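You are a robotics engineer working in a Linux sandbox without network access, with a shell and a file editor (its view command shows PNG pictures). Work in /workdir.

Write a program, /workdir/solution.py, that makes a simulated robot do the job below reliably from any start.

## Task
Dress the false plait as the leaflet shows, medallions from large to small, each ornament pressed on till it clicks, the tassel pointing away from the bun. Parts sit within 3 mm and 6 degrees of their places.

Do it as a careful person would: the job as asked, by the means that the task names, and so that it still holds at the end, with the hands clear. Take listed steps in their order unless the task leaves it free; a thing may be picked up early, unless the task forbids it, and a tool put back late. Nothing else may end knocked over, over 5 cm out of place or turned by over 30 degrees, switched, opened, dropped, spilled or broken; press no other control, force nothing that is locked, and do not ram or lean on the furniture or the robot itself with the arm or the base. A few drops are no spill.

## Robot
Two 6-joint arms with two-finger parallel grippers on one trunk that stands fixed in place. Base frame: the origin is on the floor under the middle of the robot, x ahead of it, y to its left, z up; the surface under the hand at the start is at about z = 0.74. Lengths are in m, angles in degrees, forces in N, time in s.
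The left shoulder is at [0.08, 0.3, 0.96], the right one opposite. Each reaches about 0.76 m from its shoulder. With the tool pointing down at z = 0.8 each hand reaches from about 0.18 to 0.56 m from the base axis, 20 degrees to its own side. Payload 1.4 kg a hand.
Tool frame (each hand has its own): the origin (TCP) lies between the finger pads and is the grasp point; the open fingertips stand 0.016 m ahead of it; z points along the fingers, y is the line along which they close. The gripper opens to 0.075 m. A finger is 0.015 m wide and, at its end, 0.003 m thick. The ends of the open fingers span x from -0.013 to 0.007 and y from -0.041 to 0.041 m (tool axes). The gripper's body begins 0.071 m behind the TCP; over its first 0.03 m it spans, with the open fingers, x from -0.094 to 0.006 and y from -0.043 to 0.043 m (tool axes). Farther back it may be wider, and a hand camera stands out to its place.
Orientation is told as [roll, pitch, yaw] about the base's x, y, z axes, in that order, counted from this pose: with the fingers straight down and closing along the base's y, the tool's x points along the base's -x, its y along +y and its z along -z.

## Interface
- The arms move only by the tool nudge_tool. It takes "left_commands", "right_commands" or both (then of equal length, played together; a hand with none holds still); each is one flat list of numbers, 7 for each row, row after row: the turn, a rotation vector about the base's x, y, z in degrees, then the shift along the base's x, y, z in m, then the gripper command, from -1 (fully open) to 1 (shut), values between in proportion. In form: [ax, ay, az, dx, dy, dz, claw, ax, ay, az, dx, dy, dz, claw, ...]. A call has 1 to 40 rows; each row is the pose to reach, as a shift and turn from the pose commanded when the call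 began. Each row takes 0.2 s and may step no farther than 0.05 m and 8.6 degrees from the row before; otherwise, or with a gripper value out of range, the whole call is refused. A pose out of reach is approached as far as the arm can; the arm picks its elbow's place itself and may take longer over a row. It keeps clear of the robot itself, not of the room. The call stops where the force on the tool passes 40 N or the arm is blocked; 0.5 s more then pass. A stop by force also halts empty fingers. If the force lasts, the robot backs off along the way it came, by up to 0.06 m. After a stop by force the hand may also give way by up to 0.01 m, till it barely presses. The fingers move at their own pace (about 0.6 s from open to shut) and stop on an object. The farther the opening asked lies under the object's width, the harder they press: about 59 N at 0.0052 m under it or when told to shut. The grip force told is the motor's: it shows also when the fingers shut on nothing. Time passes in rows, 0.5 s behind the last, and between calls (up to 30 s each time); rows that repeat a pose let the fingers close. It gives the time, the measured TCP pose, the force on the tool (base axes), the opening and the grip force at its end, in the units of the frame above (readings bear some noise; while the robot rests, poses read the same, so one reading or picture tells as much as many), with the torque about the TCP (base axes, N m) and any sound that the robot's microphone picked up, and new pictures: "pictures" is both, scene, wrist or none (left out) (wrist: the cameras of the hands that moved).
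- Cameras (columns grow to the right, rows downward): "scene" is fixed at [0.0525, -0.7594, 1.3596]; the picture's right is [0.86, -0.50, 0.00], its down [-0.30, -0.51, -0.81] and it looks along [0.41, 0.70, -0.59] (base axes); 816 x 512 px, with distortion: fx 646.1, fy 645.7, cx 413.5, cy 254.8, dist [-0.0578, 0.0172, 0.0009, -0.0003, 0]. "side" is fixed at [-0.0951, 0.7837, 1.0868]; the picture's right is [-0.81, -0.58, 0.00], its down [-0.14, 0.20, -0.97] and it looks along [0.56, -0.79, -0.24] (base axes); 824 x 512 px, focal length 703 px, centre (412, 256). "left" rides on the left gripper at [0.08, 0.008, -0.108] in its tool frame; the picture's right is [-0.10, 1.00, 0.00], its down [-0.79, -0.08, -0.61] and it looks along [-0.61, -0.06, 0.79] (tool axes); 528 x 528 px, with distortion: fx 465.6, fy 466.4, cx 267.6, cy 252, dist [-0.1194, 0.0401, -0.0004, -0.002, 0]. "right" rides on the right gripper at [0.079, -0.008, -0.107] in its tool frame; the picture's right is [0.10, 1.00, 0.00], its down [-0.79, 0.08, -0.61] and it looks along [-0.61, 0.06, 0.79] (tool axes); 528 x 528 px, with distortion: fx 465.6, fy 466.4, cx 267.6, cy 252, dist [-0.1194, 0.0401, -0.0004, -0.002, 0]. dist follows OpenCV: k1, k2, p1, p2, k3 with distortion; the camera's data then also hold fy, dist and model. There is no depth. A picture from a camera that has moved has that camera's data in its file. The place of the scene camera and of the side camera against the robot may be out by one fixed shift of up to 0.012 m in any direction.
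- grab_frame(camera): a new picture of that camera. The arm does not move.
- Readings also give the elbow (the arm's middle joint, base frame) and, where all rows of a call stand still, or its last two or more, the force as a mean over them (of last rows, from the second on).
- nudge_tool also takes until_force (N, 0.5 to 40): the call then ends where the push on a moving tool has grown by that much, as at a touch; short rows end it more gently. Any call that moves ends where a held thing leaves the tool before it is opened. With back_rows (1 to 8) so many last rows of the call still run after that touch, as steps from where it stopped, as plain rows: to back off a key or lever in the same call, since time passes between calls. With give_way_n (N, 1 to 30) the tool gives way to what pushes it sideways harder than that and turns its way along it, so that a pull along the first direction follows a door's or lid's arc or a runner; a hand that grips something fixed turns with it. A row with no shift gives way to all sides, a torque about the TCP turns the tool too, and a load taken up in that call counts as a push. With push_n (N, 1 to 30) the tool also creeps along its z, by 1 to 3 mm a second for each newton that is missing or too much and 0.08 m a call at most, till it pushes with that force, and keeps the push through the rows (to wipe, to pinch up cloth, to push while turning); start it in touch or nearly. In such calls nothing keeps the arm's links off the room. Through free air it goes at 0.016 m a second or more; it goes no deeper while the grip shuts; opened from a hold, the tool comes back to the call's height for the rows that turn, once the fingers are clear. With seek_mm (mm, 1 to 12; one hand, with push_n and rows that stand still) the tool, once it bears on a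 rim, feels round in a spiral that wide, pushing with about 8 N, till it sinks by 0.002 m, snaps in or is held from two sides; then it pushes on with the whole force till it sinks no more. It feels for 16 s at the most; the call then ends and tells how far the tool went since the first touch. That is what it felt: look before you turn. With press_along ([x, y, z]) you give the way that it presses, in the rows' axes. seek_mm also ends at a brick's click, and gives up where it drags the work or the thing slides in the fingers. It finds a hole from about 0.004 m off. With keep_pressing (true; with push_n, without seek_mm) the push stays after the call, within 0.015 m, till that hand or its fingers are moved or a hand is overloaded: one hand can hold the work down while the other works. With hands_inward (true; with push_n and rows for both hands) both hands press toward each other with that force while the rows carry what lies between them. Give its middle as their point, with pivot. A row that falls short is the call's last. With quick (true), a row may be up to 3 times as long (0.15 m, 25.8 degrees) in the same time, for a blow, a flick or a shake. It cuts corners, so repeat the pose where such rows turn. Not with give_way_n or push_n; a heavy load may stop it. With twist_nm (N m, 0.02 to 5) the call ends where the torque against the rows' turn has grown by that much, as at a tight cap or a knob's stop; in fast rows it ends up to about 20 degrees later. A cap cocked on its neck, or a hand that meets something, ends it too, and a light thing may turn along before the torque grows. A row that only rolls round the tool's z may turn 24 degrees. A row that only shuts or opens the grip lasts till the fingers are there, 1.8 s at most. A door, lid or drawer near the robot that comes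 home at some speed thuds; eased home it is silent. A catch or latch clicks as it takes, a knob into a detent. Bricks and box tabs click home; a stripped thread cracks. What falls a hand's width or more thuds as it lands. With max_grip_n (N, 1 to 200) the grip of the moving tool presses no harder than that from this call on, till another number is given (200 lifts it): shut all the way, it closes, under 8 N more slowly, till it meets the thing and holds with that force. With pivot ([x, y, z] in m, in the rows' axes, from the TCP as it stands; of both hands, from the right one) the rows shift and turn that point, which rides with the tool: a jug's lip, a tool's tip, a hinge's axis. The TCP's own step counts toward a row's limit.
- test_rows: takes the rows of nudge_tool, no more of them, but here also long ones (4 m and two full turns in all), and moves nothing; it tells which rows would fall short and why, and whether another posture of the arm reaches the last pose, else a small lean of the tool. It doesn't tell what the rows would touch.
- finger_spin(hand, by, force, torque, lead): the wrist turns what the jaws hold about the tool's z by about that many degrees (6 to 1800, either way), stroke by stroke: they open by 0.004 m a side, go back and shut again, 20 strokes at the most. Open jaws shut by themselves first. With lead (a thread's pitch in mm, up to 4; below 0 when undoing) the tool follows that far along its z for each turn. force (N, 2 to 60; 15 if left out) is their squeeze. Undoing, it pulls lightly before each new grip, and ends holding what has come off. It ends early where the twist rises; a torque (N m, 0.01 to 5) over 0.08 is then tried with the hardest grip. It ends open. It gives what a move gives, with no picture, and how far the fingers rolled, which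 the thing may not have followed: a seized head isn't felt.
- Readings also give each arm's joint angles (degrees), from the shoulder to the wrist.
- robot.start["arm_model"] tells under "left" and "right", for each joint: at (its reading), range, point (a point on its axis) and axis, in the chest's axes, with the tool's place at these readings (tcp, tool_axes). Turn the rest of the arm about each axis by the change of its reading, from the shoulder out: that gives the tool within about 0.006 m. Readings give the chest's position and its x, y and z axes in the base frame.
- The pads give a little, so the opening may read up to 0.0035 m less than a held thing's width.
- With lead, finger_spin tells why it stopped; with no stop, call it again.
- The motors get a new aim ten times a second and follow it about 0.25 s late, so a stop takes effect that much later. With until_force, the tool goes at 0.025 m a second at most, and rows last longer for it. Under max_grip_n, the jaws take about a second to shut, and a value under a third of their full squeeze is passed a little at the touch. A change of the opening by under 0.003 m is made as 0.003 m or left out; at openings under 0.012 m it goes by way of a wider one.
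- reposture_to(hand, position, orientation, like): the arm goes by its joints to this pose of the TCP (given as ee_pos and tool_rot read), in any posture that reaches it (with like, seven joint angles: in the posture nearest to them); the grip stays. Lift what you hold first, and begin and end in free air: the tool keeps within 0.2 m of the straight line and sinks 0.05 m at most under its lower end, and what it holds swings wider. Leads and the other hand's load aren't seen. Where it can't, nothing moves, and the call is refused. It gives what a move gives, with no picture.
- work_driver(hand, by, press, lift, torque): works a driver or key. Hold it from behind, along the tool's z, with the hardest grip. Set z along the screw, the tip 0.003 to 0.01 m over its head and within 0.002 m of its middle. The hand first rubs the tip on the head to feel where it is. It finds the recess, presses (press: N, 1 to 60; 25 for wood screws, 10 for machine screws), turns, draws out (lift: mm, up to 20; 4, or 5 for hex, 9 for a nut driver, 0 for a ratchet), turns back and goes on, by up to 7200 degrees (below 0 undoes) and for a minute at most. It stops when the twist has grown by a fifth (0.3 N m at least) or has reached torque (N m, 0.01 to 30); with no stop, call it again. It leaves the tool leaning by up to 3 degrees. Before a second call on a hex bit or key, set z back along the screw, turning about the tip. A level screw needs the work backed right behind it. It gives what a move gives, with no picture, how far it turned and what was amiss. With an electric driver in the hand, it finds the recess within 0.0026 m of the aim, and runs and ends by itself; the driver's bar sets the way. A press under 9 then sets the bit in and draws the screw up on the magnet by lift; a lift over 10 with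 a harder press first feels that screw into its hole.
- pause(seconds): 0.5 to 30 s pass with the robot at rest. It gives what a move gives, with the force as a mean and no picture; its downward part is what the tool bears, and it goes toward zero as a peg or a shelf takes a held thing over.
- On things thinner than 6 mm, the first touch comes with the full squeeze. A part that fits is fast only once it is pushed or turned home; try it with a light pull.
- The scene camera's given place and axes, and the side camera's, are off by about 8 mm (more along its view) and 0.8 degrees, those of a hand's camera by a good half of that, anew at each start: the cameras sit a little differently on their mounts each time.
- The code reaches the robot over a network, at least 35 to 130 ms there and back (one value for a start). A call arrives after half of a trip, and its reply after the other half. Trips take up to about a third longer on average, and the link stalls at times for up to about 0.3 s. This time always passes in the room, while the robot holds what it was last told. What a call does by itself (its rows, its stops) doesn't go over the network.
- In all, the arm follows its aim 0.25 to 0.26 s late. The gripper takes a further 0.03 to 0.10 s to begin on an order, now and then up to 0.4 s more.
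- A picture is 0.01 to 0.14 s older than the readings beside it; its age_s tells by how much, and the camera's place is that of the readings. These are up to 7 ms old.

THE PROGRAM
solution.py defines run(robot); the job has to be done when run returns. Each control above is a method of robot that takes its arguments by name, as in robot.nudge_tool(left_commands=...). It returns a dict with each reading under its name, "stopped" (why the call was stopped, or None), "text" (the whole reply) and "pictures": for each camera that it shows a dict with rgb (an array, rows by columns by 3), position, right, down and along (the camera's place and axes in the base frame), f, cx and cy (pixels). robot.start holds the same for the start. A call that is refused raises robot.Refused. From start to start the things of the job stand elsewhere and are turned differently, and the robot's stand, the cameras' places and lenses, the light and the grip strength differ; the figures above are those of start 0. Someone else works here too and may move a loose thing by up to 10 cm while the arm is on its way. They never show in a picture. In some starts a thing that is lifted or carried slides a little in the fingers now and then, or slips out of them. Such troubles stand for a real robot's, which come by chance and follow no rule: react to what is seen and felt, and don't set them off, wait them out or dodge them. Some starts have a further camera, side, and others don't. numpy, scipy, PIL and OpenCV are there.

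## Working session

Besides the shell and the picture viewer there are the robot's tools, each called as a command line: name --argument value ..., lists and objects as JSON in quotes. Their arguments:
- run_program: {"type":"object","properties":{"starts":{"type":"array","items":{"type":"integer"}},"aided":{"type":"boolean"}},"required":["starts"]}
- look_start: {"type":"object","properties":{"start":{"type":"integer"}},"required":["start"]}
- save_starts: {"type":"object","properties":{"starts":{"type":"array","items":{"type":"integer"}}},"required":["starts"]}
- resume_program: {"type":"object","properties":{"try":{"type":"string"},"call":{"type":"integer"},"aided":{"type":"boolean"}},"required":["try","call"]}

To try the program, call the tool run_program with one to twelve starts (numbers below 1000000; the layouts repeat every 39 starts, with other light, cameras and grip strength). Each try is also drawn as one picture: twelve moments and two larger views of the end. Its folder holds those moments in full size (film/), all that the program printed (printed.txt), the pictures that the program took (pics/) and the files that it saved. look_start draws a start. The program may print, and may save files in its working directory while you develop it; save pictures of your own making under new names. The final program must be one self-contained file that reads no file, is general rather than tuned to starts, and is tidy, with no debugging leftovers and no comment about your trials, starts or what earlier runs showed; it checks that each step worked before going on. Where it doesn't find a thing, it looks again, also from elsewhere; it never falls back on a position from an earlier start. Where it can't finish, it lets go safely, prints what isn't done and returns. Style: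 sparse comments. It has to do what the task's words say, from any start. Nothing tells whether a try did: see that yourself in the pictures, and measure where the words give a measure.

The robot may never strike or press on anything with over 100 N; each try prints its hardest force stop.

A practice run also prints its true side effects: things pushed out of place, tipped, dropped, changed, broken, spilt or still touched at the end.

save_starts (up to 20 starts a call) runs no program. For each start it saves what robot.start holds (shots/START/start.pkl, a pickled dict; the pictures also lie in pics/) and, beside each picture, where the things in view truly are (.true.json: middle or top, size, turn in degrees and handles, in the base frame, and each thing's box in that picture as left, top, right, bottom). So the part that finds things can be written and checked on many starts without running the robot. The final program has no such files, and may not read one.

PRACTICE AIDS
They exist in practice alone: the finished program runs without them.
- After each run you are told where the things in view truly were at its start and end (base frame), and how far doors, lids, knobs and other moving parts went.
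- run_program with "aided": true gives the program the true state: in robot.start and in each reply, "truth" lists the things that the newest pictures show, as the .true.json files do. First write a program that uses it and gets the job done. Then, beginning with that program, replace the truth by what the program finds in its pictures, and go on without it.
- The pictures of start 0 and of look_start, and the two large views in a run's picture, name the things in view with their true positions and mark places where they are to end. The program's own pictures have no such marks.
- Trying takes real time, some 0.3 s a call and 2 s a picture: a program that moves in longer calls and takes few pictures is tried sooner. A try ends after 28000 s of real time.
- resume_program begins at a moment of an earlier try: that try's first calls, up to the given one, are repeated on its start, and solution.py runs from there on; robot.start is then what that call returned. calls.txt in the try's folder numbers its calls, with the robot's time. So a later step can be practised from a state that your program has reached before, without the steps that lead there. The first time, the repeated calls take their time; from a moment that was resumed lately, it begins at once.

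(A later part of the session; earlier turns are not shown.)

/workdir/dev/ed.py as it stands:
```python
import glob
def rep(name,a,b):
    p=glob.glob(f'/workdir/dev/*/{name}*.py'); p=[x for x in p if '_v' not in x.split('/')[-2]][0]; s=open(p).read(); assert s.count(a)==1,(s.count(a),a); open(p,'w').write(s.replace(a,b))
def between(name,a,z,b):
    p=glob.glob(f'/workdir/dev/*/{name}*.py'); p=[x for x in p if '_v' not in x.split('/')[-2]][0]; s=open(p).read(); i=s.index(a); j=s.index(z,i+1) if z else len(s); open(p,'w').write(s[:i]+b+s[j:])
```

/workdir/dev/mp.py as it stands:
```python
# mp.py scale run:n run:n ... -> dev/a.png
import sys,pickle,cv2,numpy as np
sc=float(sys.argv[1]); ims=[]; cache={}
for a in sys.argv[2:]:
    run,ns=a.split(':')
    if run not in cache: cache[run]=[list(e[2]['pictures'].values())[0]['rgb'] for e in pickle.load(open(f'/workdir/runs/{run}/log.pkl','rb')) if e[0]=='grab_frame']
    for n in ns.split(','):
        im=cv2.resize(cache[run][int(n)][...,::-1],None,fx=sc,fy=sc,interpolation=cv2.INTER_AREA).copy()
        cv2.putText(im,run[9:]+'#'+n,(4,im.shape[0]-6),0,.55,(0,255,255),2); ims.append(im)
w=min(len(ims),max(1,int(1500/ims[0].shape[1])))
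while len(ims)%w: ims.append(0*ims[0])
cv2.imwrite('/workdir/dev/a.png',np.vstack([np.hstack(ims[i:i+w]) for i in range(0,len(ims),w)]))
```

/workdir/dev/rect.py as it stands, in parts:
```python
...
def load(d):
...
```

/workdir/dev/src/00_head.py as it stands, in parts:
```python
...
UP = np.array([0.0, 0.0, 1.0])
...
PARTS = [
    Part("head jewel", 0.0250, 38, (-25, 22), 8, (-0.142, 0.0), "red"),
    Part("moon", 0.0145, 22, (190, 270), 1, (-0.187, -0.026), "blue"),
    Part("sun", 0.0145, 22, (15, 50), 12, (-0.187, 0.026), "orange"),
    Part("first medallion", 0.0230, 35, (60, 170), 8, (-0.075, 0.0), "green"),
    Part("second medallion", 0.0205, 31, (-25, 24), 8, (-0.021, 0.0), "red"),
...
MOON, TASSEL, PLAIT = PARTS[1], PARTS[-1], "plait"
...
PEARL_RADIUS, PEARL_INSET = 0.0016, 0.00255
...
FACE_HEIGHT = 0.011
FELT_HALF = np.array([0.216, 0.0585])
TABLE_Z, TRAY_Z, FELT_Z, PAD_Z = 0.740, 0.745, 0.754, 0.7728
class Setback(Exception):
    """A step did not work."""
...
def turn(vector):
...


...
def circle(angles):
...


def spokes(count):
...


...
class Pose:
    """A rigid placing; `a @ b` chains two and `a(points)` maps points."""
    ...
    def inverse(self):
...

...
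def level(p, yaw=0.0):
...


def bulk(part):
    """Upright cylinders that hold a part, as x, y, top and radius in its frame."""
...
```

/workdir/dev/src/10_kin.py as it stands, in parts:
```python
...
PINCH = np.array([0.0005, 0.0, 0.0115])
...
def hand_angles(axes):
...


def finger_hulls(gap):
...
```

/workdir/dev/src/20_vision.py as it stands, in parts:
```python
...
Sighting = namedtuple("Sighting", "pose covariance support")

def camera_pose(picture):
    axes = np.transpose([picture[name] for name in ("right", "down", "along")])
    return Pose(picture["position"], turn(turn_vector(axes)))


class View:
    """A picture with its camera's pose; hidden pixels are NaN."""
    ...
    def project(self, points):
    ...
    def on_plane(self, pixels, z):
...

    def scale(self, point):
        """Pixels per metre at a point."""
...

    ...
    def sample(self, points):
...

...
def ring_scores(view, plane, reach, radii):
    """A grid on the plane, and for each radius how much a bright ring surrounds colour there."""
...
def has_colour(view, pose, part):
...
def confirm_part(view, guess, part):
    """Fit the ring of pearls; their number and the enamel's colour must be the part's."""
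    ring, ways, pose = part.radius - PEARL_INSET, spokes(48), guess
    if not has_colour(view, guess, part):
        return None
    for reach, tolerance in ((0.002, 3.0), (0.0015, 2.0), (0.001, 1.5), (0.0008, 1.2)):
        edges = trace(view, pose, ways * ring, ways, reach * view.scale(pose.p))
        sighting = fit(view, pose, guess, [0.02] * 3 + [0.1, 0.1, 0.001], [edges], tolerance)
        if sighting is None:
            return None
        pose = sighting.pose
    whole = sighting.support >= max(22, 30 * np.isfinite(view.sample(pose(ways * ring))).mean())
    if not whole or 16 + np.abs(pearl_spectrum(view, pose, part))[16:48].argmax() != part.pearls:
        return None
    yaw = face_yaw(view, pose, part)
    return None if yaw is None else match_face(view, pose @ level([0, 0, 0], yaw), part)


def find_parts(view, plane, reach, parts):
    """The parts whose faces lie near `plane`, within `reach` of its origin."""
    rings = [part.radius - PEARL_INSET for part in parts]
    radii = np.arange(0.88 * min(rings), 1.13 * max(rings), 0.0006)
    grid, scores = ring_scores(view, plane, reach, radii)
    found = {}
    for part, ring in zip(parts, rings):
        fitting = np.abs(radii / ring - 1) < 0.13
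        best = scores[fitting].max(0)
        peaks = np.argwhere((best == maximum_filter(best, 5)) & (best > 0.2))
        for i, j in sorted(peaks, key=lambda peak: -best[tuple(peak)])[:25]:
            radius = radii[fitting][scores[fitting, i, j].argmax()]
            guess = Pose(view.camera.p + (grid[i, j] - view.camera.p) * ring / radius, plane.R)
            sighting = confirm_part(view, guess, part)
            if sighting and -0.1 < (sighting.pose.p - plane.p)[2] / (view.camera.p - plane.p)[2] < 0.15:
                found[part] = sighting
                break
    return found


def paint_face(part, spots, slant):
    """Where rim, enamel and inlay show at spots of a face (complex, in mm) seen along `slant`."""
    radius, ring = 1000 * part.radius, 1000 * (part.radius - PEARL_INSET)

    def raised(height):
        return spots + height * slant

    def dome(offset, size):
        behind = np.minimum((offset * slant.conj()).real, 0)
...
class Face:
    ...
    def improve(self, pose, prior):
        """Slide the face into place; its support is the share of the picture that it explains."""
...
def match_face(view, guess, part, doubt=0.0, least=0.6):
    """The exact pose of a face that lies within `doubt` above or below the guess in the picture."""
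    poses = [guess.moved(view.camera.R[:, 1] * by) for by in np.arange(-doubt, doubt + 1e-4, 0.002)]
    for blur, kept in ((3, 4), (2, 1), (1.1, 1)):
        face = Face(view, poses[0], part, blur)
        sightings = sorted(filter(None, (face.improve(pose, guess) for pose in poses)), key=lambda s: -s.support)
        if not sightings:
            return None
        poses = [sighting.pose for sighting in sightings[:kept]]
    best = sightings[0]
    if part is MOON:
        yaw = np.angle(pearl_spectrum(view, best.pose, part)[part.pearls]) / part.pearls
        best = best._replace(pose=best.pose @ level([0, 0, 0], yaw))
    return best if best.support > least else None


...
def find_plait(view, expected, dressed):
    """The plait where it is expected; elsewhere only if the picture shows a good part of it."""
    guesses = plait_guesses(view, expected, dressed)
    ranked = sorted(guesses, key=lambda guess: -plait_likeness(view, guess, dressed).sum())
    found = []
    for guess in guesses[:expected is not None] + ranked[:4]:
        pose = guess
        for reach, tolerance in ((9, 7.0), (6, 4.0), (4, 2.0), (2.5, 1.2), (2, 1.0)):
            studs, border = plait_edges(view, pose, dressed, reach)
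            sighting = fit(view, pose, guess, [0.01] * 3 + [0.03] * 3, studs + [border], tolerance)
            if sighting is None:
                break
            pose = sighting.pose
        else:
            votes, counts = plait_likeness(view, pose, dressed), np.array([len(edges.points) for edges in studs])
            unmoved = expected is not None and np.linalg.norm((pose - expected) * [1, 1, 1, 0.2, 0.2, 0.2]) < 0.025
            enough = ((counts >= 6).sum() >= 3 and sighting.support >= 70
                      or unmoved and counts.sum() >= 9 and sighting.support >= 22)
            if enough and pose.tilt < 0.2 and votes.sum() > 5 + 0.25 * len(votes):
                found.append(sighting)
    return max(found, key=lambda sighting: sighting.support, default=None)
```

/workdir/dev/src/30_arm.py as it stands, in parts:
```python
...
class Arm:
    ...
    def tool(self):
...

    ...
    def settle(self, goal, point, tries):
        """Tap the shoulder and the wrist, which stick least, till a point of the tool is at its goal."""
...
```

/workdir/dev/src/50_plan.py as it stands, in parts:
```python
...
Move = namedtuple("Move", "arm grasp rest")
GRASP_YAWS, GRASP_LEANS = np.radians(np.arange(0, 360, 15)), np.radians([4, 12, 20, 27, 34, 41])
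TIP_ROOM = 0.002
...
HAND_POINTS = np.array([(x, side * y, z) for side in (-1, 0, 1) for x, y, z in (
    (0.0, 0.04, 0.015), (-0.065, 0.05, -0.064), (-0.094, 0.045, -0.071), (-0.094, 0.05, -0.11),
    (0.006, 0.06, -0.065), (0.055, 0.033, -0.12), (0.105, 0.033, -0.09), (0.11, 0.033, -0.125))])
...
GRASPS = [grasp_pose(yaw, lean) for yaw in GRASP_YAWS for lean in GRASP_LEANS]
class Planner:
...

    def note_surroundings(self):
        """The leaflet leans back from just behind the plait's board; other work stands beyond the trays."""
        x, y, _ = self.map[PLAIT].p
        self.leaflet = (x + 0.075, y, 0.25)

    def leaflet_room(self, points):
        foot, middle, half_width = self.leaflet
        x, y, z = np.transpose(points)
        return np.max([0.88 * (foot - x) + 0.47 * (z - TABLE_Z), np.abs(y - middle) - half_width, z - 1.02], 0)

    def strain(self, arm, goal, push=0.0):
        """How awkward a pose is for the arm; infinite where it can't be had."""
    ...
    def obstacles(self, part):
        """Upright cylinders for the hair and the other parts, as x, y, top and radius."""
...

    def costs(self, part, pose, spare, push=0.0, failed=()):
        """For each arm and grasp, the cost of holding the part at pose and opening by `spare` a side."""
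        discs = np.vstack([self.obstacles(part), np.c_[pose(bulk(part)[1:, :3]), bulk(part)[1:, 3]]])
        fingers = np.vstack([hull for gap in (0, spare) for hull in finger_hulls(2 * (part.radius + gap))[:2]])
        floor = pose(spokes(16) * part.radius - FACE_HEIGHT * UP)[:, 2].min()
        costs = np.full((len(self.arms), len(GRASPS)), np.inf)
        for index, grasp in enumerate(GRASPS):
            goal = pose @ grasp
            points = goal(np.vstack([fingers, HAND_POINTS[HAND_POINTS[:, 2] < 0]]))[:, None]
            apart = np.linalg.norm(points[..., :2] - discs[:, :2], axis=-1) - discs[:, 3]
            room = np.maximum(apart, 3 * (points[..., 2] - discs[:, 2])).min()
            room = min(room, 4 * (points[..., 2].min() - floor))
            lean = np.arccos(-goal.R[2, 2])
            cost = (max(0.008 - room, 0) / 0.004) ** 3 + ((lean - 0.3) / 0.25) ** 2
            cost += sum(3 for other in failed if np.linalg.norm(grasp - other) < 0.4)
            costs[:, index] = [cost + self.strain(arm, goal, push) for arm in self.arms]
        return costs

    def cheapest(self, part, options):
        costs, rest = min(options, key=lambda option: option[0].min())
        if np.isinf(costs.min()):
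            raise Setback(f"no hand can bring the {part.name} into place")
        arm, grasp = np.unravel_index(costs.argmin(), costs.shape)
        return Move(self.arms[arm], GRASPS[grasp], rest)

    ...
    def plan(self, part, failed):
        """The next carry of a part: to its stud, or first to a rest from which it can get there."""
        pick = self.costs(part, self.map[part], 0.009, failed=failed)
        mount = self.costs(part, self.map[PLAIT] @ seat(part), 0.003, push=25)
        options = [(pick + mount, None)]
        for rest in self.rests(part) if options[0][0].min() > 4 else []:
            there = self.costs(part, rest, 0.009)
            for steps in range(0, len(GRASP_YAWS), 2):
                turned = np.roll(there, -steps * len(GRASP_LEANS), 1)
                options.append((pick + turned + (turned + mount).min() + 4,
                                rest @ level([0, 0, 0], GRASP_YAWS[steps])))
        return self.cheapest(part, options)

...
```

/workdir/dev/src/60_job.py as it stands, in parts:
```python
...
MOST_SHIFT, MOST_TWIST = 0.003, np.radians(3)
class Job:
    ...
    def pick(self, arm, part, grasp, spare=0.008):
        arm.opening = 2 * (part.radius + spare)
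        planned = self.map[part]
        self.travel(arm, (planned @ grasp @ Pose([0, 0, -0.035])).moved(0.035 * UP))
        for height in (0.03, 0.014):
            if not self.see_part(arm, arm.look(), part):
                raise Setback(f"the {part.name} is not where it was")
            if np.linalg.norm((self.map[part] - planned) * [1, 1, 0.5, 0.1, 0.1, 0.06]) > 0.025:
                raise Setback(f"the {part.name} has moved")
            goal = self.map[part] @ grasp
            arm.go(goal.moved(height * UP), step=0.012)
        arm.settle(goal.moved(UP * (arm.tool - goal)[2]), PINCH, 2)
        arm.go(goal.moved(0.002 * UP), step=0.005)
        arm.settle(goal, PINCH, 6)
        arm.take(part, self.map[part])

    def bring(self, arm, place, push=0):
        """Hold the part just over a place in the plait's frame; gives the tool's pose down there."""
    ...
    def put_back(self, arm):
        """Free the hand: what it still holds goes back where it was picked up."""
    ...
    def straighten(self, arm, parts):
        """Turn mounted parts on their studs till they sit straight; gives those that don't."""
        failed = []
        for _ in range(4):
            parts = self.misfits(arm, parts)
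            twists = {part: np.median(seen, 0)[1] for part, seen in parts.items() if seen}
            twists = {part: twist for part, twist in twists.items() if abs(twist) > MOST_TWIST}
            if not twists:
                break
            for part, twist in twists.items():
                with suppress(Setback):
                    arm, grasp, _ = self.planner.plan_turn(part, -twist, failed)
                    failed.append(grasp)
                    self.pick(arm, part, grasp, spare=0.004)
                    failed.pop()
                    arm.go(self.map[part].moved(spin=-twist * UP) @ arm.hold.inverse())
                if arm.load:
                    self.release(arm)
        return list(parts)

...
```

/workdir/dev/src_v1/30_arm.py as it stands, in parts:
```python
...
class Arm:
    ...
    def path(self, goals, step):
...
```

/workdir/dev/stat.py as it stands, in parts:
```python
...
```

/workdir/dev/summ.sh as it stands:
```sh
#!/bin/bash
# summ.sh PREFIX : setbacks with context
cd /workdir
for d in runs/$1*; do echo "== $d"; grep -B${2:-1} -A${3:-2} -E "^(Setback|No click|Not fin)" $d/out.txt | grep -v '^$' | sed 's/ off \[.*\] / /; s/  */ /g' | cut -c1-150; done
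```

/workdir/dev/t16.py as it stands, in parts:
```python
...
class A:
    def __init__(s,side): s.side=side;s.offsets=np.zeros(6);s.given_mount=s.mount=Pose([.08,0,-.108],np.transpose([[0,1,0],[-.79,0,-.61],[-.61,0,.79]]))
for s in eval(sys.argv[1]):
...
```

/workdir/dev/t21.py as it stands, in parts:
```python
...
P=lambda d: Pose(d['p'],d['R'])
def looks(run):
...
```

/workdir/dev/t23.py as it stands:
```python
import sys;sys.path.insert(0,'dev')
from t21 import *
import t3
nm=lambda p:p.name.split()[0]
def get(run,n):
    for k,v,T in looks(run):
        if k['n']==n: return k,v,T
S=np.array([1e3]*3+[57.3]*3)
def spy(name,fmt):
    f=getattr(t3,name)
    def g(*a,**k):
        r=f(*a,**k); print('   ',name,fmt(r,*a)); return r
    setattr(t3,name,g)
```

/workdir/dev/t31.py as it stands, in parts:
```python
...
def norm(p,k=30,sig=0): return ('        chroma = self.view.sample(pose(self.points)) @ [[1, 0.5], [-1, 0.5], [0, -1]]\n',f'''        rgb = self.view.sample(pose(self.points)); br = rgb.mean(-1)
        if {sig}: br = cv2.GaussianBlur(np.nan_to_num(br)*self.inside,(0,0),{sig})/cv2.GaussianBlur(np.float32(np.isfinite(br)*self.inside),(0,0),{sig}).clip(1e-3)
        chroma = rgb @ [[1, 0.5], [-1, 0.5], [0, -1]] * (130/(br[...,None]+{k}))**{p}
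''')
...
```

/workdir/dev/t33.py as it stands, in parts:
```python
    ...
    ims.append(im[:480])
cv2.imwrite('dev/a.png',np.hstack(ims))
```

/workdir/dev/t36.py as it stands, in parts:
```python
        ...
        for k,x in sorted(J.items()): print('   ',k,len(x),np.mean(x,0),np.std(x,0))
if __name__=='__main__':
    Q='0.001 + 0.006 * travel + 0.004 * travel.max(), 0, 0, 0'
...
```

```bash
cd /workdir
for d in runs/022*; do echo "== ${d:14}"; grep -E "^(Drop|Setback|No click|true|Rej)" $d/out.txt | sed 's/^true.*/OK;/; s/Setback c[0-9]* skip/SKIP/; s/Setback /S/; s/  */ /g; s/the [a-z]* medallion//; s/stopped in row.*/SLIP/' | tr '\n' ' ' | sed 's/Drop /\n/g' | cut -c1-190; echo; done
```

```text
== 100

head 9 [360 31] 0.742 tilt 14 c32 OK; 
moon 28 [-162 -40] 0.771 tilt 0 c76 OK; 
sun 6 [-187 25] 0.774 tilt 0 c135 OK; 
first 5 [-80 -3] 0.769 tilt 15 c190 OK; 
second 12 [-202 93] 0.74 tilt 180 c241 SKIP OK; 
third 2 [100 -84] 0.74 tilt 0 c261 Sc280 the fingers did not close on  Sc299 the fingers did not close on  Sc309 a pose was out of reach Sc315 a pose was out of reach Sc322 a pose was out of
fourth 9 [-302 39] 0.745 tilt 0 c384 OK; 
fifth 7 [1270 -200] 0.001 tilt 93 c434 SKIP OK; 
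tassel 0 [148 1] 0.774 tilt 0 c459 OK; Sc523 the fingers did not close on  Sc553 the fingers did not close on  Sc574 a pose was out of reach 

== 101

head 8 [313 51] 0.756 tilt 0 c28 OK; 
moon 16 [ 47 -40] 0.754 tilt 0 c74 OK; 
sun 9 [-251 34] 0.74 tilt 0 c128 OK; 
first 13 [-244 29] 0.74 tilt 0 c187 Sc206 the fingers did not close on  OK; 
second 18 [-71 -3] 0.784 tilt 0 c252 OK; 
third 6 [298 58] 0.745 tilt 0 c295 OK; 
fourth 19 [-106 47] 0.752 tilt 150 c349 SKIP OK; 
fifth 12 [-235 42] 0.74 tilt 0 c363 Sc381 the fingers did not close on  OK; 
tassel 12 [272 -21] 0.743 tilt 8 c431 OK; 

== 102

head 7 [-133 -5] 0.769 tilt 14 c32 OK; 
moon 8 [236 44] 0.74 tilt 0 c83 Sc100 the fingers did not close on the moon Sc119 the moon is held too near its edge OK; 
sun 9 [-243 -5] 0.74 tilt 0 c171 OK; 
first 13 [-244 18] 0.74 tilt 0 c217 Sc235 the fingers did not close on  OK; 
second 13 [-166 7] 0.784 tilt 0 c284 OK; 
third 14 [128 99] 0.74 tilt 0 c331 Sc337 no hand can bring  into place OK; 
fourth 0 [ 73 -67] 0.738 tilt 130 c354 SKIP OK; 
fifth 29 [ 94 -50] 0.754 tilt 180 c369 SKIP OK; 
tassel 0 [148 0] 0.774 tilt 0 c392 Sc406 SLIP Sc442 the tassel has moved Sc446 the tassel is not where it was Sc450 the tassel has moved Sc452 the tassel has moved OK; 

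== 103

head 28 [-130 -20] 0.768 tilt 12 c30 OK; 
moon 29 [-165 -39] 0.771 tilt 0 c76 OK; 
sun 7 [-306 22] 0.745 tilt 15 c135 OK; 
first 9 [-67 -50] 0.754 tilt 0 c185 OK; 
second 1 [-31 -28] 0.752 tilt 31 c230 Sc240  has moved OK; Sc276  is not where it was 
third 18 [ 141 -120] 0.74 tilt 0 c292 OK; 
fourth 18 [-91 -1] 0.784 tilt 0 c343 OK; 
fifth 10 [-272 49] 0.74 tilt 0 c394 Sc413 the fingers did not close on  No click [ 2. -3. 5.6] False 8 OK; 
tassel 6 [150 0] 0.774 tilt 2 c495 OK; 

== 104

head 20 [12 27] 0.752 tilt 27 c35 Sc134 the head jewel was not found OK; 
moon 18 [ -28 -112] 0.74 tilt 0 c149 OK; 
sun 1 [-190 0] 0.769 tilt 32 c205 OK; Sc244  has moved 
first 5 [-66 -82] 0.739 tilt 163 c260 SKIP OK; 
second 2 [-35 -7] 0.769 tilt 14 c285 Sc292  is not where it was OK; 
third 10 [206 39] 0.754 tilt 0 c349 No click [8.9 3.2 5.7] False 9 OK; 
fourth 9 [-338 -39] 0.745 tilt 0 c431 OK; 
fifth 21 [ -25 -101] 0.74 tilt 180 c518 SKIP OK; 
tassel 6 [160 31] 0.754 tilt 0 c536 OK; 

== 105

head 17 [138 -74] 0.739 tilt 160 c33 SKIP OK; 
moon 0 [-179 -99] 0.74 tilt 180 c70 SKIP OK; 
sun 7 [-193 13] 0.769 tilt 18 c91 OK; 
first 0 [-81 -29] 0.754 tilt 30 c141 Sc148  is not where it was OK; 
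second 20 [-43 -81] 0.737 tilt 90 c235 SKIP OK; 
third 13 [252 -13] 0.74 tilt 0 c256 OK; 
fourth 14 [-251 93] 0.739 tilt 33 c307 OK; 
fifth 13 [-139 76] 0.74 tilt 180 c383 SKIP OK; 
tassel 4 [148 1] 0.774 tilt 0 c405 OK; Sc464  is not where it was Sc485  is not where it was Sc506  is not where it was Sc528  is not where it was 
```

```bash
cd /workdir; f() { sed 's/ off \[.*\] / /; s/  */ /g' | cut -c1-170; }; grep -A15 "^Drop first" runs/022_start101/out.txt | f; grep -A22 "^Drop third" runs/022_start100/out.txt | f;  grep -A24 "^Drop tassel" runs/022_start102/out.txt | f
```

```text
Drop first 13 [-244 29] 0.74 tilt 0 c187
#48 see first 0.96 jump [ 7. 39.1 -77.4 -0.1 -0.1 89.3] res [-1.5 -0.3 2.8] 
plan first call 191 left [41. 12. 0.] None
#49 see first 0.97 jump [ 1.9 -0. -1.7 -0.1 -0.5 -0.2] res [-0.1 -0.1 0.2] 
#50 see first 0.97 jump [-0.4 -0.4 0.4 -0.2 -0.4 -0.1] res [ 0.1 0.1 -0.2] 
 settle [-2.2 0.3 -0. ] -> [-0.3 -0.3 0.3] 2
 settle [ 0.1 0. 13. ] -> [ 0.4 0.4 13.4] 6

Setback c206 the fingers did not close on the first medallion
#51 see first 0.97 jump [ 0.1 1. -1.8 0.5 -0. 90.1] res [ 0.1 -0. -0.1] 
plan first call 210 left [-80. 12. 0.] None
#52 see first 0.96 jump [ 1.8 -0.4 1.5 -0.1 -0.1 0. ] res [ 0. -0.3 -0.6] 
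#53 see first 0.97 jump [-0.4 -0.3 1.4 0.4 -0. -0. ] res [ 0.1 -0.2 -0.3] 
 settle [-0.4 0.8 -0. ] -> [-0. 0.9 0. ] 1
 settle [0.2 0.7 2.8] -> [-0.6 0.5 -0. ] 2
#54 held change [-0.2 -0.3 0.5 0.6 -1.1 0.2] pinch in part [-0.8 -0.1 -5. ] gap -1.8
Drop third 2 [100 -84] 0.74 tilt 0 c261
#61 see third 0.98 jump [-70.1 -72.3 -70.1 -0.9 0.2 84.4] res [-0.5 0.5 2. ] 
plan third call 265 left [-90. 20. 0.] None
#62 see third 0.86 jump [-0.3 0.3 1.4 -1.3 -0.2 -0. ] res [0. 0.4 0.4] 
#63 see third 0.86 jump [-0.1 -0.3 -0.3 -0.9 -0.5 0.4] res [0. 0.5 0.5] 
 settle [-1.4 1.6 -0. ] -> [-0.4 -0.2 0.2] 1
 settle [-1.1 0.2 10.4] -> [-0.8 -1.2 10.7] 6

Setback c280 the fingers did not close on the third medallion
#64 see third 0.96 jump [ 1.2 -0.7 -4.3 -0.9 0.2 89.8] res [-0.2 -0. 0.3] 
plan third call 285 right [89. 12. 0.] None
#65 see third 0.97 jump [ 0.7 1.4 -0.1 0.1 -0.1 -0.2] res [ 0. -0.3 0.4] 
#66 see third 0.97 jump [-0.4 1.2 -0.6 -0.1 -0. 0.1] res [ 0.1 -0.5 0.6] 
 settle [-1.3 -0.2 -0. ] -> [-0.2 -0.2 -0.1] 1
 settle [ 0.2 -0.5 10.7] -> [ 0.6 -0.9 11.2] 6

Setback c299 the fingers did not close on the third medallion
#67 see third 0.96 jump [-1.3 -2.2 -0.8 -1.1 -0. 90. ] res [-0.2 -0. 0.3] 
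plan third call 303 left [-121. 12. 0.] None
#68 see third 0.96 jump [-1.1 0.9 2.6 -1. -0.2 -0.1] res [-0.1 -0.1 -0.2] 

Setback c309 a pose was out of reach
plan third call 309 right [119. 12. 0.] None
Drop tassel 0 [148 0] 0.774 tilt 0 c392
#89 see tassel 0.97 jump [ 0.8 1. -4.8 0.2 -0.7 0.3] res [-0.4 -0. 0.6] 
plan tassel call 396 right [71. 12. 0.] None
#90 see tassel 0.98 jump [-0.1 -0.6 1.1 0.2 0.2 0.1] res [ 0.1 0.3 -0.4] 
#91 see tassel 0.97 jump [-0. -0.6 0.2 0.3 -0.2 -0.2] res [ 0. 0.1 -0.1] 
 settle [-1.1 -0.4 -0. ] -> [-0.7 -0.3 0. ] 1
 settle [0.6 0. 2.6] -> [ 0.2 -0.2 -0.7] 1
 ! stopped in row 9 (right hand): the held thing left the tool; the commanded pose is now the measured one

Setback c406 stopped in row 9 (right hand): the held thing left the tool; the commanded pose is now the measured one
#92#93#94#95#96#97#98#99#100#101#102#103#104 see tassel 0.94 jump [ 6.8 31.4 -39.5 1.8 -15.7 -36.5] res [-0.1 -0.1 0.4] 
plan tassel call 440 right [66. 12. -0.] None
#105 see tassel 0.83 jump [ 1.4 2.7 -2.9 18.8 -21. 29.4] res [-1.3 -3.1 4.7] 

Setback c442 the tassel has moved
plan tassel call 442 right [68. 12. 0.] None
#106 see tassel 0.82 jump [ 1.3 2.9 -4.4 23.9 -12.8 -1.3] res [-1.3 -3.4 4.9] 
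#107
Setback c446 the tassel is not where it was
#108 see tassel 0.95 jump [ 1.2 2.2 -3.4 38.6 -8.2 1.8] res [ 0. 0. -0.] TILTED
plan tassel call 448 right [-72. 0. 22.] None
#109 see tassel 0.95 jump [ 1.4 -1.2 0.5 3.5 18.6 -23.3] res [ 0. 0. -0.] TILTED

Setback c450 the tassel has moved
plan tassel call 450 right [-111. -27. -6.] None
```

```bash
cd /workdir; python3 dev/stat.py 022 | grep -v "true\|presses" | cut -c1-120 | head -20; cat > dev/t39.py <<'E'
# dataset of looks with tilted / flipped parts
import sys;sys.path.insert(0,'dev')
from t23 import *
out=[]
for run in [r[5:] for a in sys.argv[1:] for r in sorted(glob.glob('runs/'+a+'*'))]:
    cnt={}
    for k,v,T in looks(run):
        if k['hold']: continue
        for i,p in enumerate(PARTS):
            if p in T and T[p].raw['tilt']>7:
                c=np.array(T[p].raw['centre']) if p is not TASSEL else T[p].p
                if np.isfinite(v.sample(c+spokes(8)*(p.radius+.006))).all() and np.linalg.norm(c-v.camera.p)<.36:
                    key=(i,T[p].raw['tilt']); cnt[key]=cnt.get(key,0)+1
                    if cnt[key]<=6: out.append((run,k['n'],i,v.rgb.astype(np.float16),{a:(vars(b) if a=='camera' else b) for a,b in vars(v).items() if a!='rgb'},c,T[p].raw,k))
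pickle.dump(out,open('dev/t39.pkl','wb')); print(len(out)); print(out[0][6])
E
python3 dev/t39.py 022; cat > dev/t40.py <<'E'
import sys;sys.path.insert(0,'dev')
from t23 import *
C=[]
for run,n,pi,rgb,vv,c,raw,k in pickle.load(open('dev/t39.pkl','rb')):
    v=View.__new__(View); v.__dict__=dict(vv); v.camera=P(vv['camera']); v.rgb=rgb.astype(np.float32)
    C.append((run,n,PARTS[pi],v,c,raw,k))
def sheet(I,w=12,sz=124,marks={}):
    ims=[]
    for i in I:
        run,n,part,v,c,raw,k=C[i]; px=v.project(c); h=v.scale(c)*.045; s=sz/2/h
        im=cv2.warpAffine(np.nan_to_num(v.rgb).astype(np.uint8)[...,::-1],np.float32([[s,0,sz/2-s*px[0]],[0,s,sz/2-s*px[1]]]),(sz,sz))
        for p in marks.get(i,[]): cv2.circle(im,tuple(((v.project(p)-px)*s+sz/2).round().astype(int)),1,(255,0,0),-1)
        cv2.putText(im,f'{i}:{raw["tilt"]}',(2,12),0,.42,(0,255,255),1); ims.append(im)
    while len(ims)%w: ims.append(0*ims[0])
    cv2.imwrite('dev/a.png',np.vstack([np.hstack(ims[i:i+w]) for i in range(0,len(ims),w)]))
if __name__=='__main__':
    seen={}; I=[]
    for i,c in enumerate(C):
        key=(c[0],c[2].name,c[5]['tilt']); seen[key]=seen.get(key,0)+1
        if seen[key] in ((1,3,5) if c[5]['tilt']>60 else (1,)): I.append(i)
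    sheet(I)
E
python3 dev/t40.py
```

```text
start101 tassel #100 [ 0.1 -0.1 -1.2  7.3 -0.6  1. ] [ 0.3 -0.1 -4.3] -1.6
start102 head #15 [ 0.2 -2.3  1.9  1.4 -0.2  0.2] [-1.7 -0.2 -4.8] -1.7
start102 tassel #113 [ 0.4 -0.2 -0.7 -4.3  2.   0.6] [-0.1 -0.2 -2.7] -1.3
start103 second #61 [-0.   0.7 -0.  -2.7 -1.4  1.8] [ 0.6 -0.3 -4.1] -1.0
start104 sun #66 [-0.5 -0.1 -2.4 -2.4 -1.   0. ] [-0.3  1.1 -0.9] -1.6
start105 sun #27 [ 0.3 -0.6  0.5  3.  -2.   0. ] [-0.9 -1.  -5.4] -1.4
start105 fourth #79 [ 0.2 -0.2  0.1  1.9 -1.5  2.6] [-0.5 -0.2 -2.8] -1.3
start105 tassel #93 [ 0.1  0.4 -0.8 -3.   1.3  1.9] [ 0.1 -0.1 -3.1] -1.6
before 40 sd [0.6 0.7 1.2] max [1.7 1.7 4.7]
press 40 sd [0.7 1.1 0.9] max [2.2 2.5 2.7]
95
{'name': 'large head jewel', 'centre': [0.371, -0.394, 0.756], 'size': [0.05, 0.05, 0.011], 'yaw': -77.0, 'tilt': 14, 'foot_top_z': [0.742, 0.77]}
```

View /workdir/dev/a.png

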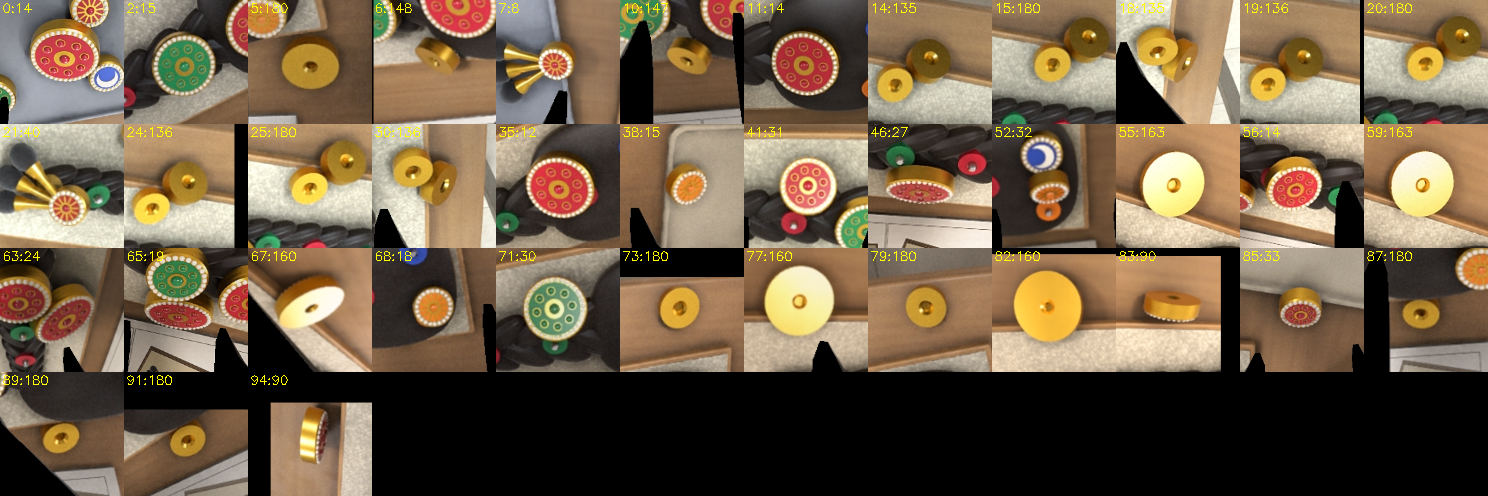

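```bash
cd /workdir/dev; python3 - <<'E'
from ed import *
between('20','def find_parts(','def paint_face','''def ring_guesses(view, plane, reach, parts):
    """For each part, the likeliest poses of its face near `plane`, within `reach` of its origin."""
    rings = [part.radius - PEARL_INSET for part in parts]
    radii = np.arange(0.88 * min(rings), 1.13 * max(rings), 0.0006)
    grid, scores = ring_scores(view, plane, reach, radii)
    guesses = {part: [] for part in parts}
    for part, ring in zip(parts, rings):
        fitting = np.abs(radii / ring - 1) < 0.13
        best = scores[fitting].max(0)
        peaks = np.argwhere((best == maximum_filter(best, 5)) & (best > 0.2))
        for i, j in sorted(peaks, key=lambda peak: -best[tuple(peak)])[:25]:
            radius = radii[fitting][scores[fitting, i, j].argmax()]
            guess = Pose(view.camera.p + (grid[i, j] - view.camera.p) * ring / radius, plane.R)
            if has_colour(view, guess, part):
                guesses[part].append(guess)
    return guesses


def find_parts(view, plane, reach, parts):
    found = {}
    for part, guesses in ring_guesses(view, plane, reach, parts).items():
        for guess in guesses:
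            sighting = confirm_part(view, guess, part)
            if sighting and -0.1 < (sighting.pose.p - plane.p)[2] / (view.camera.p - plane.p)[2] < 0.15:
                found[part] = sighting
                break
    return found


def find_tilted(view, plane, reach, part):
    """A part that leans on something shows only an arc on `plane`; try many tilts round such arcs."""
    spots, found = [], []
    for guess in ring_guesses(view, plane, reach, [part])[part]:
        spot = view.on_plane(view.project(guess.p), plane.p[2] + 0.005)[0]
        if all(np.linalg.norm(spot - other) > part.radius for other in spots):
            spots.append(spot)
    for spot, tilt in product(spots[:4], np.vstack([0.35 * spokes(8), 0.65 * spokes(12)])):
        found += find_parts(view, Pose(spot, turn(tilt)), 0.8 * part.radius, [part]).values()
    return max(found, key=lambda sighting: sighting.support, default=None)


''')
rep('20','''    if not has_colour(view, guess, part):
        return None
    for reach, tolerance in ((0.002''','''    for reach, tolerance in ((0.002''')
E
cd ..; cat > dev/t41.py <<'E'
import sys;sys.path.insert(0,'dev')
from t40 import *
from multiprocessing import Pool
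def one(i):
    run,n,part,v,c,raw,k=C[i]; pl=level([*c[:2]+[.02,.03],TRAY_Z+FACE_HEIGHT]); t0=time.time()
    f=lambda s:'   -   ' if not s else '%.2f %3.0f %2.0f'%(s.support,np.degrees(s.pose.tilt)-raw['tilt'],np.linalg.norm(s.pose([0,0,-.0055])-c)*1e3)
    return f'{i:2} {nm(part)[:4]} {raw["tilt"]:2}: '+f(t3.find_parts(v,pl,.12,[part]).get(part)).ljust(12)+f(t3.find_tilted(v,pl,.12,part)).ljust(12)+'%.0fs'%(time.time()-t0)
if __name__=='__main__':
    cv2.setNumThreads(1)
    with Pool(2) as p: R=p.map(one,[i for i,c in enumerate(C) if c[5]['tilt']<60])
    for i in range(0,len(R),2): print(' | '.join(R[i:i+2]))
E
python3 dev/t41.py
```

```text
 0 head 14: 0.97  -0  7 0.97  -0  7 38s |  1 head 14: 0.96  -0  7 0.96  -0  7 31s
 2 firs 15: 0.98   0  3 0.98   0  3 12s |  3 firs 15:    -        0.93   1  5 11s
 4 firs 15:    -           -        10s |  7 tass  8: 0.97  -0  3 0.97  -0  3 10s
 8 tass  8: 0.98  -1  4 0.98  -1  4 25s |  9 tass  8: 0.96  -1  3 0.96  -1  3 25s
11 head 14: 0.98   0  1 0.98   0  1 9s | 12 head 14:    -           -        41s
13 head 14:    -           -        23s | 21 tass 40: 0.96  -0 31 0.96  -0 32 22s
26 tass 40: 0.94 -24 31 0.98  -1 31 12s | 29 tass 40:    -           -        11s
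31 tass 40:    -           -        10s | 33 tass 40:    -           -        5s
34 tass 40: 0.95  -1 30 0.95  -1 30 12s | 35 head 12: 0.98  -0  2 0.98  -0  2 12s
36 head 12:    -        0.98  -1  2 21s | 37 head 12:    -           -        34s
38 sun 15: 0.98  -0  3 0.98  -0  3 11s | 39 sun 15: 0.98  -0  5 0.98  -0  5 20s
40 sun 15: 0.97  -0  4 0.97  -0  4 22s | 41 seco 31: 0.96 -11  3 0.96  -0  2 22s
42 seco 31:    -        0.93   2  3 22s | 43 seco 31:    -        0.91   2  3 14s
44 seco 31: 0.95   1  2 0.95   1  2 20s | 45 seco 31: 0.93   1  2 0.93   1  2 16s
46 head 27:    -           -        23s | 47 head 27:    -           -        10s
48 head 27:    -        0.92   1 10 9s | 49 head 27:    -           -        12s
50 head 27:    -           -        13s | 51 head 27:    -           -        6s
52 sun 32: 0.94   0 10 0.94   0 10 24s | 53 sun 32: 0.97  -0  6 0.97  -0  6 24s
54 sun 32:    -        0.96  -0  5 27s | 56 seco 14: 0.98  -0  7 0.98  -0  7 17s
58 seco 14:    -           -        12s | 60 seco 14: 0.97  -0  6 0.97  -0  6 17s
61 seco 14:    -           -        51s | 62 seco 14:    -           -        59s
63 head 24: 0.94   0  5 0.94   0  5 28s | 64 head 24: 0.95   0  7 0.95   0  7 22s
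65 head 19:    -           -        18s | 66 head 19:    -           -        33s
68 sun 18: 0.98   0  4 0.98   0  4 10s | 69 sun 18:    -        0.99  -0  3 28s
70 sun 18:    -           -        78s | 71 firs 30: 0.91  -2  4 0.91   1  3 5s
72 firs 30:    -        0.80   1  5 7s | 74 firs 30:    -        0.88   2  3 6s
80 firs 30: 0.96  -0  4 0.96  -0  4 12s | 81 firs 30: 0.95   0  5 0.95   0  5 26s
85 four 33: 0.96   0  3 0.96   0  3 6s | 86 four 33: 0.94   0  3 0.94   0  3 7s
```

```bash
cd /workdir/dev; python3 - <<'E'
from ed import *
rep('20','''                guesses[part].append(guess)
''','''                guesses[part].append(Sighting(guess, None, best[i, j]))
''')
between('20','def find_parts(','def paint_face','''def confirmed(view, guesses, part, z):
    """The guesses that prove to be the part, at about the height z."""
    for guess in guesses:
        sighting = confirm_part(view, guess.pose, part)
        if sighting and -0.1 < (sighting.pose.p[2] - z) / (view.camera.p[2] - z) < 0.15:
            yield sighting


def find_parts(view, plane, reach, parts):
    return {part: next(confirmed(view, guesses, part, plane.p[2]), None)
            for part, guesses in ring_guesses(view, plane, reach, parts).items()}


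def find_tilted(view, plane, reach, part):
    """A part that leans on something shows only an arc on `plane`; try many tilts round such arcs."""
    z, spots, guesses = plane.p[2] + 0.005, [], []
    for guess in ring_guesses(view, plane, reach, [part])[part]:
        spot = view.on_plane(view.project(guess.pose.p), z)[0]
        if all(np.linalg.norm(spot - other) > part.radius for other in spots):
            spots.append(spot)
    for spot, tilt in product(spots[:5], np.vstack([0.3 * spokes(8), 0.6 * spokes(14)])):
        guesses += ring_guesses(view, Pose(spot, turn(tilt)), 0.8 * part.radius, [part])[part][:1]
    return best_of(confirmed(view, ranked(guesses)[:10], part, z))


''')
rep('20','''def camera_pose(''','''def ranked(sightings):
    return sorted(filter(None, sightings), key=lambda sighting: -sighting.support)


def best_of(sightings):
    return next(iter(ranked(sightings)), None)


def camera_pose(''')
rep('20','sightings = sorted(filter(None, (face.improve(pose, guess) for pose in poses)), key=lambda s: -s.support)','sightings = ranked(face.improve(pose, guess) for pose in poses)')
rep('20','    return max(found, key=lambda sighting: sighting.support, default=None)','    return best_of(found)')
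rep('20','''    ranked = sorted(guesses, key=''','''    likely = sorted(guesses, key=''')
rep('20','+ ranked[:4]:','+ likely[:4]:')
E
cd ..; sed -i "s/if c\[5\]\['tilt'\]<60\]/if c[5]['tilt']<60 and c[6]['by']=='views']/" dev/t41.py; python3 dev/t41.py
```

```text
 2 firs 15: 0.98   0  3 0.98   0  3 3s |  7 tass  8: 0.97  -0  3 0.97  -0  3 5s
11 head 14: 0.98   0  1 0.98   0  1 4s | 21 tass 40: 0.96  -0 31 0.96  -0 31 5s
26 tass 40: 0.94 -24 31 0.98  -1 31 6s | 34 tass 40: 0.95  -1 30 0.95  -1 30 4s
35 head 12: 0.98  -0  2 0.98  -0  2 4s | 38 sun 15: 0.98  -0  3 0.98  -0  3 4s
41 seco 31: 0.96 -11  3 0.96  -0  2 4s | 46 head 27:    -           -        5s
47 head 27:    -           -        2s | 48 head 27:    -           -        2s
49 head 27:    -           -        2s | 50 head 27:    -           -        3s
51 head 27:    -           -        1s | 52 sun 32: 0.94   0 10 0.94   0 10 3s
56 seco 14: 0.98  -0  7 0.98  -0  7 2s | 60 seco 14: 0.97  -0  6 0.97  -0  6 2s
64 head 24: 0.95   0  7    -        3s | 68 sun 18: 0.98   0  4 0.98   0  4 3s
71 firs 30: 0.91  -2  4 0.91   1  3 1s | 74 firs 30:    -        0.88   2  3 3s
```

```bash
cd /workdir/dev; cp src/20_vision.py tilted_vision_backup.txt; python3 - <<'E'
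from ed import *
between('20','def ring_guesses(','def paint_face','''def find_parts(view, plane, reach, parts):
    """The parts whose faces lie near `plane`, within `reach` of its origin."""
    rings = [part.radius - PEARL_INSET for part in parts]
    radii = np.arange(0.88 * min(rings), 1.13 * max(rings), 0.0006)
    grid, scores = ring_scores(view, plane, reach, radii)
    found = {}
    for part, ring in zip(parts, rings):
        fitting = np.abs(radii / ring - 1) < 0.13
        best = scores[fitting].max(0)
        peaks = np.argwhere((best == maximum_filter(best, 5)) & (best > 0.2))
        for i, j in sorted(peaks, key=lambda peak: -best[tuple(peak)])[:25]:
            radius = radii[fitting][scores[fitting, i, j].argmax()]
            guess = Pose(view.camera.p + (grid[i, j] - view.camera.p) * ring / radius, plane.R)
            sighting = has_colour(view, guess, part) and confirm_part(view, guess, part)
            if sighting and -0.1 < (sighting.pose.p - plane.p)[2] / (view.camera.p - plane.p)[2] < 0.17:
                found[part] = sighting
                break
    return found


''')
between('20','def best_of','def camera_pose','')
rep('20','    return best_of(found)','    return ranked(found)[0] if found else None')
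rep('00','FELT_HALF = np.array([0.216, 0.0585])','FELT_HALF, BOARD_HALF = np.array([0.216, 0.0585]), np.array([0.22, 0.0625])')
rep('50','np.radians([4, 12, 20, 27, 34, 41])','np.radians([-24, -10, 4, 12, 20, 27, 34, 41])')
between('50','    def note_surroundings','    def leaflet_room','''    def note_surroundings(self):
        """The leaflet leans back from just behind the plait's board, and behind any part that fell there."""
        x, y, _ = self.map[PLAIT].p
        fallen = [self.map[part].p[0] + part.radius + 0.005 for part in PARTS
                  if part in self.map and abs(self.map[part].p[1] - y) < 0.25]
        self.leaflet = (max([x + 0.075] + fallen), y, 0.25)

''')
between('50','    def costs(self','    def cheapest','''    def costs(self, part, pose, spare, push=0.0, failed=()):
        """For each arm and grasp, the cost of holding the part at pose and opening by `spare` a side."""
        discs = np.vstack([self.obstacles(part), np.c_[pose(bulk(part)[1:, :3]), bulk(part)[1:, 3]]])
        fingers = np.vstack([hull for gap in (0, spare) for hull in finger_hulls(2 * (part.radius + gap))[:2]])
        floor = pose(spokes(16) * part.radius - FACE_HEIGHT * UP)[:, 2].min()
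        board_top = FELT_Z if floor < FELT_Z - 0.008 else -np.inf
        costs = np.full((len(self.arms), len(GRASPS)), np.inf)
        for index, grasp in enumerate(GRASPS):
            goal = pose @ grasp
            points = goal(np.vstack([fingers, HAND_POINTS[HAND_POINTS[:, 2] < 0]]))
            z = points[:, 2:]
            apart = np.linalg.norm(points[:, None, :2] - discs[:, :2], axis=-1) - discs[:, 3]
            off_board = (np.abs(self.map[PLAIT].inverse()(points)[:, :2]) - BOARD_HALF).max(1, keepdims=True)
            room = min(np.maximum(apart, 3 * (z - discs[:, 2])).min(),
                       np.maximum(off_board, 3 * (z - board_top)).min(), 4 * (z.min() - floor))
            _, lean, roll = hand_angles(goal.R)
            cost = (max(0.008 - room, 0) / 0.004) ** 3 + ((lean - 0.3) / 0.25) ** 2 + (roll / 0.4) ** 2
            cost += sum(4 * (goal.R[:, 1] @ other.R[:, 1]) ** 10 for other in failed)
            costs[:, index] = [cost + self.strain(arm, goal, push) for arm in self.arms]
        return costs

''')
rep('50','''        pick = self.costs(part, self.map[part], 0.009, failed=failed)
''','''        self.note_surroundings()
        pick = self.costs(part, self.map[part], 0.009, failed=failed)
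''')
rep('60','''        arm.settle(goal, PINCH, 6)
''','''        arm.settle(goal, PINCH, 6)
        if np.linalg.norm(arm.tool(PINCH) - goal(PINCH)) > 0.005:
            raise Setback(f"the fingers can't get down beside the {part.name}")
''')
rep('60','''                    failed.append(grasp)
                    self.pick(arm, part, grasp, spare=0.004)
''','''                    failed.append(self.map[part] @ grasp)
                    self.pick(arm, part, grasp, spare=0.004)
''')
rep('60','''                failed.append(grasp)
                self.put_back(arm)''','''                failed.append(self.map[part] @ grasp)
                self.put_back(arm)''')
rep('60','''            twists = {part: np.median(seen, 0)[1] for part, seen in parts.items() if seen}
            twists = {part: twist for part, twist in twists.items() if abs(twist) > MOST_TWIST}
''','''            medians = {part: np.median(seen, 0) for part, seen in parts.items() if seen}
            twists = {part: twist for part, (shift, twist) in medians.items()
                      if shift < MOST_SHIFT and abs(twist) > MOST_TWIST}
''')
E
cd ..; sed -i 's/s.offsets=np.zeros(6);/s.offsets=np.zeros(6);s.shift=np.zeros(3);/' dev/t16.py; python3 dev/t16.py "[0,1,15,22,34,4]";  f() { sed 's/ off \[.*\] / /; s/  */ /g' | cut -c1-170; }; grep -B9 -A1 "^No click" runs/022_start104/out.txt | f;  grep -B9 -A1 "^No click" runs/022_start103/out.txt | f; tail -22 runs/022_start103/out.txt | f | cut -c1-70
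```

```text
 0 |R27/20:1|R57/27:2|L-33/20:0|L-33/20:0|L-63/27:4|R42/20:1|L-33/20:0|L-48/20:0|R72/12:2 7s
 1 |R-49/12:1|R101/12:2|R71/27:3|L-49/20:2|L-64/20:0|R-34/12:3|L-49/12:1|L-49/20:0|R101/12:1 6s
15 |R-2/34:6|R28/27:3|L-32/20:0|L-17/20:0|L-2/20:2|R13/34:5|L-32/27:2|L-47/27:3|R58/27:9 8s
22 |R35/4:2|R65/12:1|L-40/12:0|L50/12:1|L-55/20:1|R50/20:2|L-40/12:1|L-55/20:0|R-70/12:1 8s
34 |R16/20:0>L-14/20:0|R31/20:0>L-14/20:0|L1/20:0|L1/20:0|L-29/20:0|R46/27:1|L-29/20:1|L-29/27:2|R76/20:1 12s
 4 |R-13/27:2|R17/20:0|L-28/20:0|L-28/27:3|L-43/34:6|R17/20:1|L-13/27:2>R17/20:0|L-13/27:2>R17/20:0|R-73/12:1 14s
#96 held change [-0.2 0.2 -0.9 -0.2 -0.2 0.4] pinch in part [ 0.1 0.3 -1.8] gap -1.8
 see plait 111.00 jump [-0.3 -0.7 -0.5 0. 0.1 -0.1] res [-0. 0. -0.] 
#97 held change [ 0.1 0. -0.1 0. -0.1 0. ] pinch in part [ 0.2 0.2 -1.8] gap -1.8
 see plait 102.00 jump [-0.9 1.6 -0.2 0. 0.1 0.1] res [ 0. -0.1 0. ] 
#98 held change [ 0.1 0. -0.1 0.1 0. 0. ] pinch in part [ 0.2 0.1 -1.7] gap -1.8
 see plait 77.00 jump [-0.8 1.1 -0. -0. 0.1 0.2] res [ 0.1 -0.1 -0. ] 
 settle [-1.1 -1.5 4.1] -> [3.2 0.2 2.9] 8
 settle [3.2 0.2 8.4] -> [2.7 0.9 8.4] 5
 ! stopped in row 3 (right hand): the arm was blocked; the commanded pose is now the measured one
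No click [8.9 3.2 5.7] False 9
#99 held change [ 0.2 0. -0. -0.4 1.1 0.2] pinch in part [ 0.2 0. -1.7] gap -1.8
#97 held change [-0.4 1.2 -0.5 0. 0.3 0. ] pinch in part [ 0.9 0.2 -2.7] gap -1.2
 see plait 84.00 jump [-0.3 1.7 -1.2 -0. 0.1 0.1] res [-0. -0.1 0. ] 
#98 held change [0. 0.2 0.1 0.1 0.1 0. ] pinch in part [ 1.1 0.2 -2.8] gap -1.2
 see plait 73.00 jump [-0.7 -0.5 0.1 -0.1 -0.1 -0.1] res [ 0.1 -0. -0. ] 
#99 held change [-0. 0.1 0.1 -0. -0.1 -0. ] pinch in part [ 1.2 0.2 -2.9] gap -1.2
 see plait 71.00 jump [-0.5 -0.5 0.4 -0.1 -0.1 -0. ] res [ 0. -0. -0.1] 
 settle [-1.2 2. -1.9] -> [ 0.5 0.8 -0.5] 6
 settle [0.5 0.8 5. ] -> [ 3.1 -2.1 5.3] 5
 ! stopped in row 3 (left hand): the arm was blocked; the commanded pose is now the measured one
No click [ 2. -3. 5.6] False 8
#100 held change [ 0. 0.1 0.1 0.5 -0. 0. ] pinch in part [ 1.3 0.2 -3. ] gap -1.2
#112 held change [-0.1 -0.5 -1. 2.4 0.3 -0.7] pinch in part [-0.1 0. -
 see plait 111.00 jump [-0.6 1.5 -0.4 -0. 0.3 0.1] res [-0.3 -0.2 0.1]
#113 held change [ 0. 0. -0. 0. -0.1 -0.1] pinch in part [-0. -0. -4.5
 see plait 85.00 jump [-0.7 1.2 -0.1 0. 0.2 0. ] res [-0. -0.3 0.1] 
#114 held change [ 0. 0. -0.1 -0.2 -0.1 -0. ] pinch in part [ 0. -0. -
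 settle [0.4 1.5 3.3] -> [-0.4 -0.5 -0.7] 2
 settle [-0.4 -0.5 4.8] -> [-0.2 -0.8 1.2] 5
 press [-0.1 -1.5 2. ] True 2
#115 see plait 168.00 jump [0.1 0.8 0.2 0. 0.1 0.1] res [-0.1 0. -0.1]
 see tassel 0.97 jump [ 0.3 1.1 -0.7 -0.3 0.3 0.3] res [ 0. 0.1 -0.2] 
true tassel [-0. 0.3 0.2 0. 0. 0. ] 0
#116 see plait 168.00 jump [-0. 0. 0.1 0. 0.1 0. ] res [-0.1 0. -0. ] 
 see second 0.89 jump [ 1.3 2.5 -3. -0.6 -0.3 -0.1] res [-0. 0.7 -0.4]
 see third 0.90 jump [ 1.1 -2.6 -2.4 -0.5 -0.5 0.1] res [-0. 0.5 -0.4]
 see fourth 0.95 jump [ 1.1 -2.7 -0.3 -0.1 -0.3 0.2] res [-0. 0.1 -0.1
 see fifth 0.91 jump [ 0.4 -1.2 -1.9 0.5 -0.3 -0.1] res [ 0. -0.3 0.4]
 see tassel 0.97 jump [-0.1 -0.2 0.2 -0.3 0.2 0. ] res [ 0. 0.1 -0.2] 
#117 see plait 168.00 jump [-2.7 3.4 -2. 0.1 0.9 -0.1] res [-1.1 -0.3 
 see head 0.98 jump [ 2.2 0. -1.3 0.4 0.1 0.2] res [-0. 0. 0.] 
 see moon 0.99 jump [ 2.2 1.7 -1.7 0.1 -0.3 -0.2] res [-0.1 -0.1 0.2] 
 see sun 0.98 jump [ 1.5 0.3 -0.2 0.2 0.2 0.2] res [ 0. 0. -0.] 
 see first 0.97 jump [ 2.2 -0.4 -1.4 -0.3 0.1 0.3] res [-0. 0. 0.] 
```

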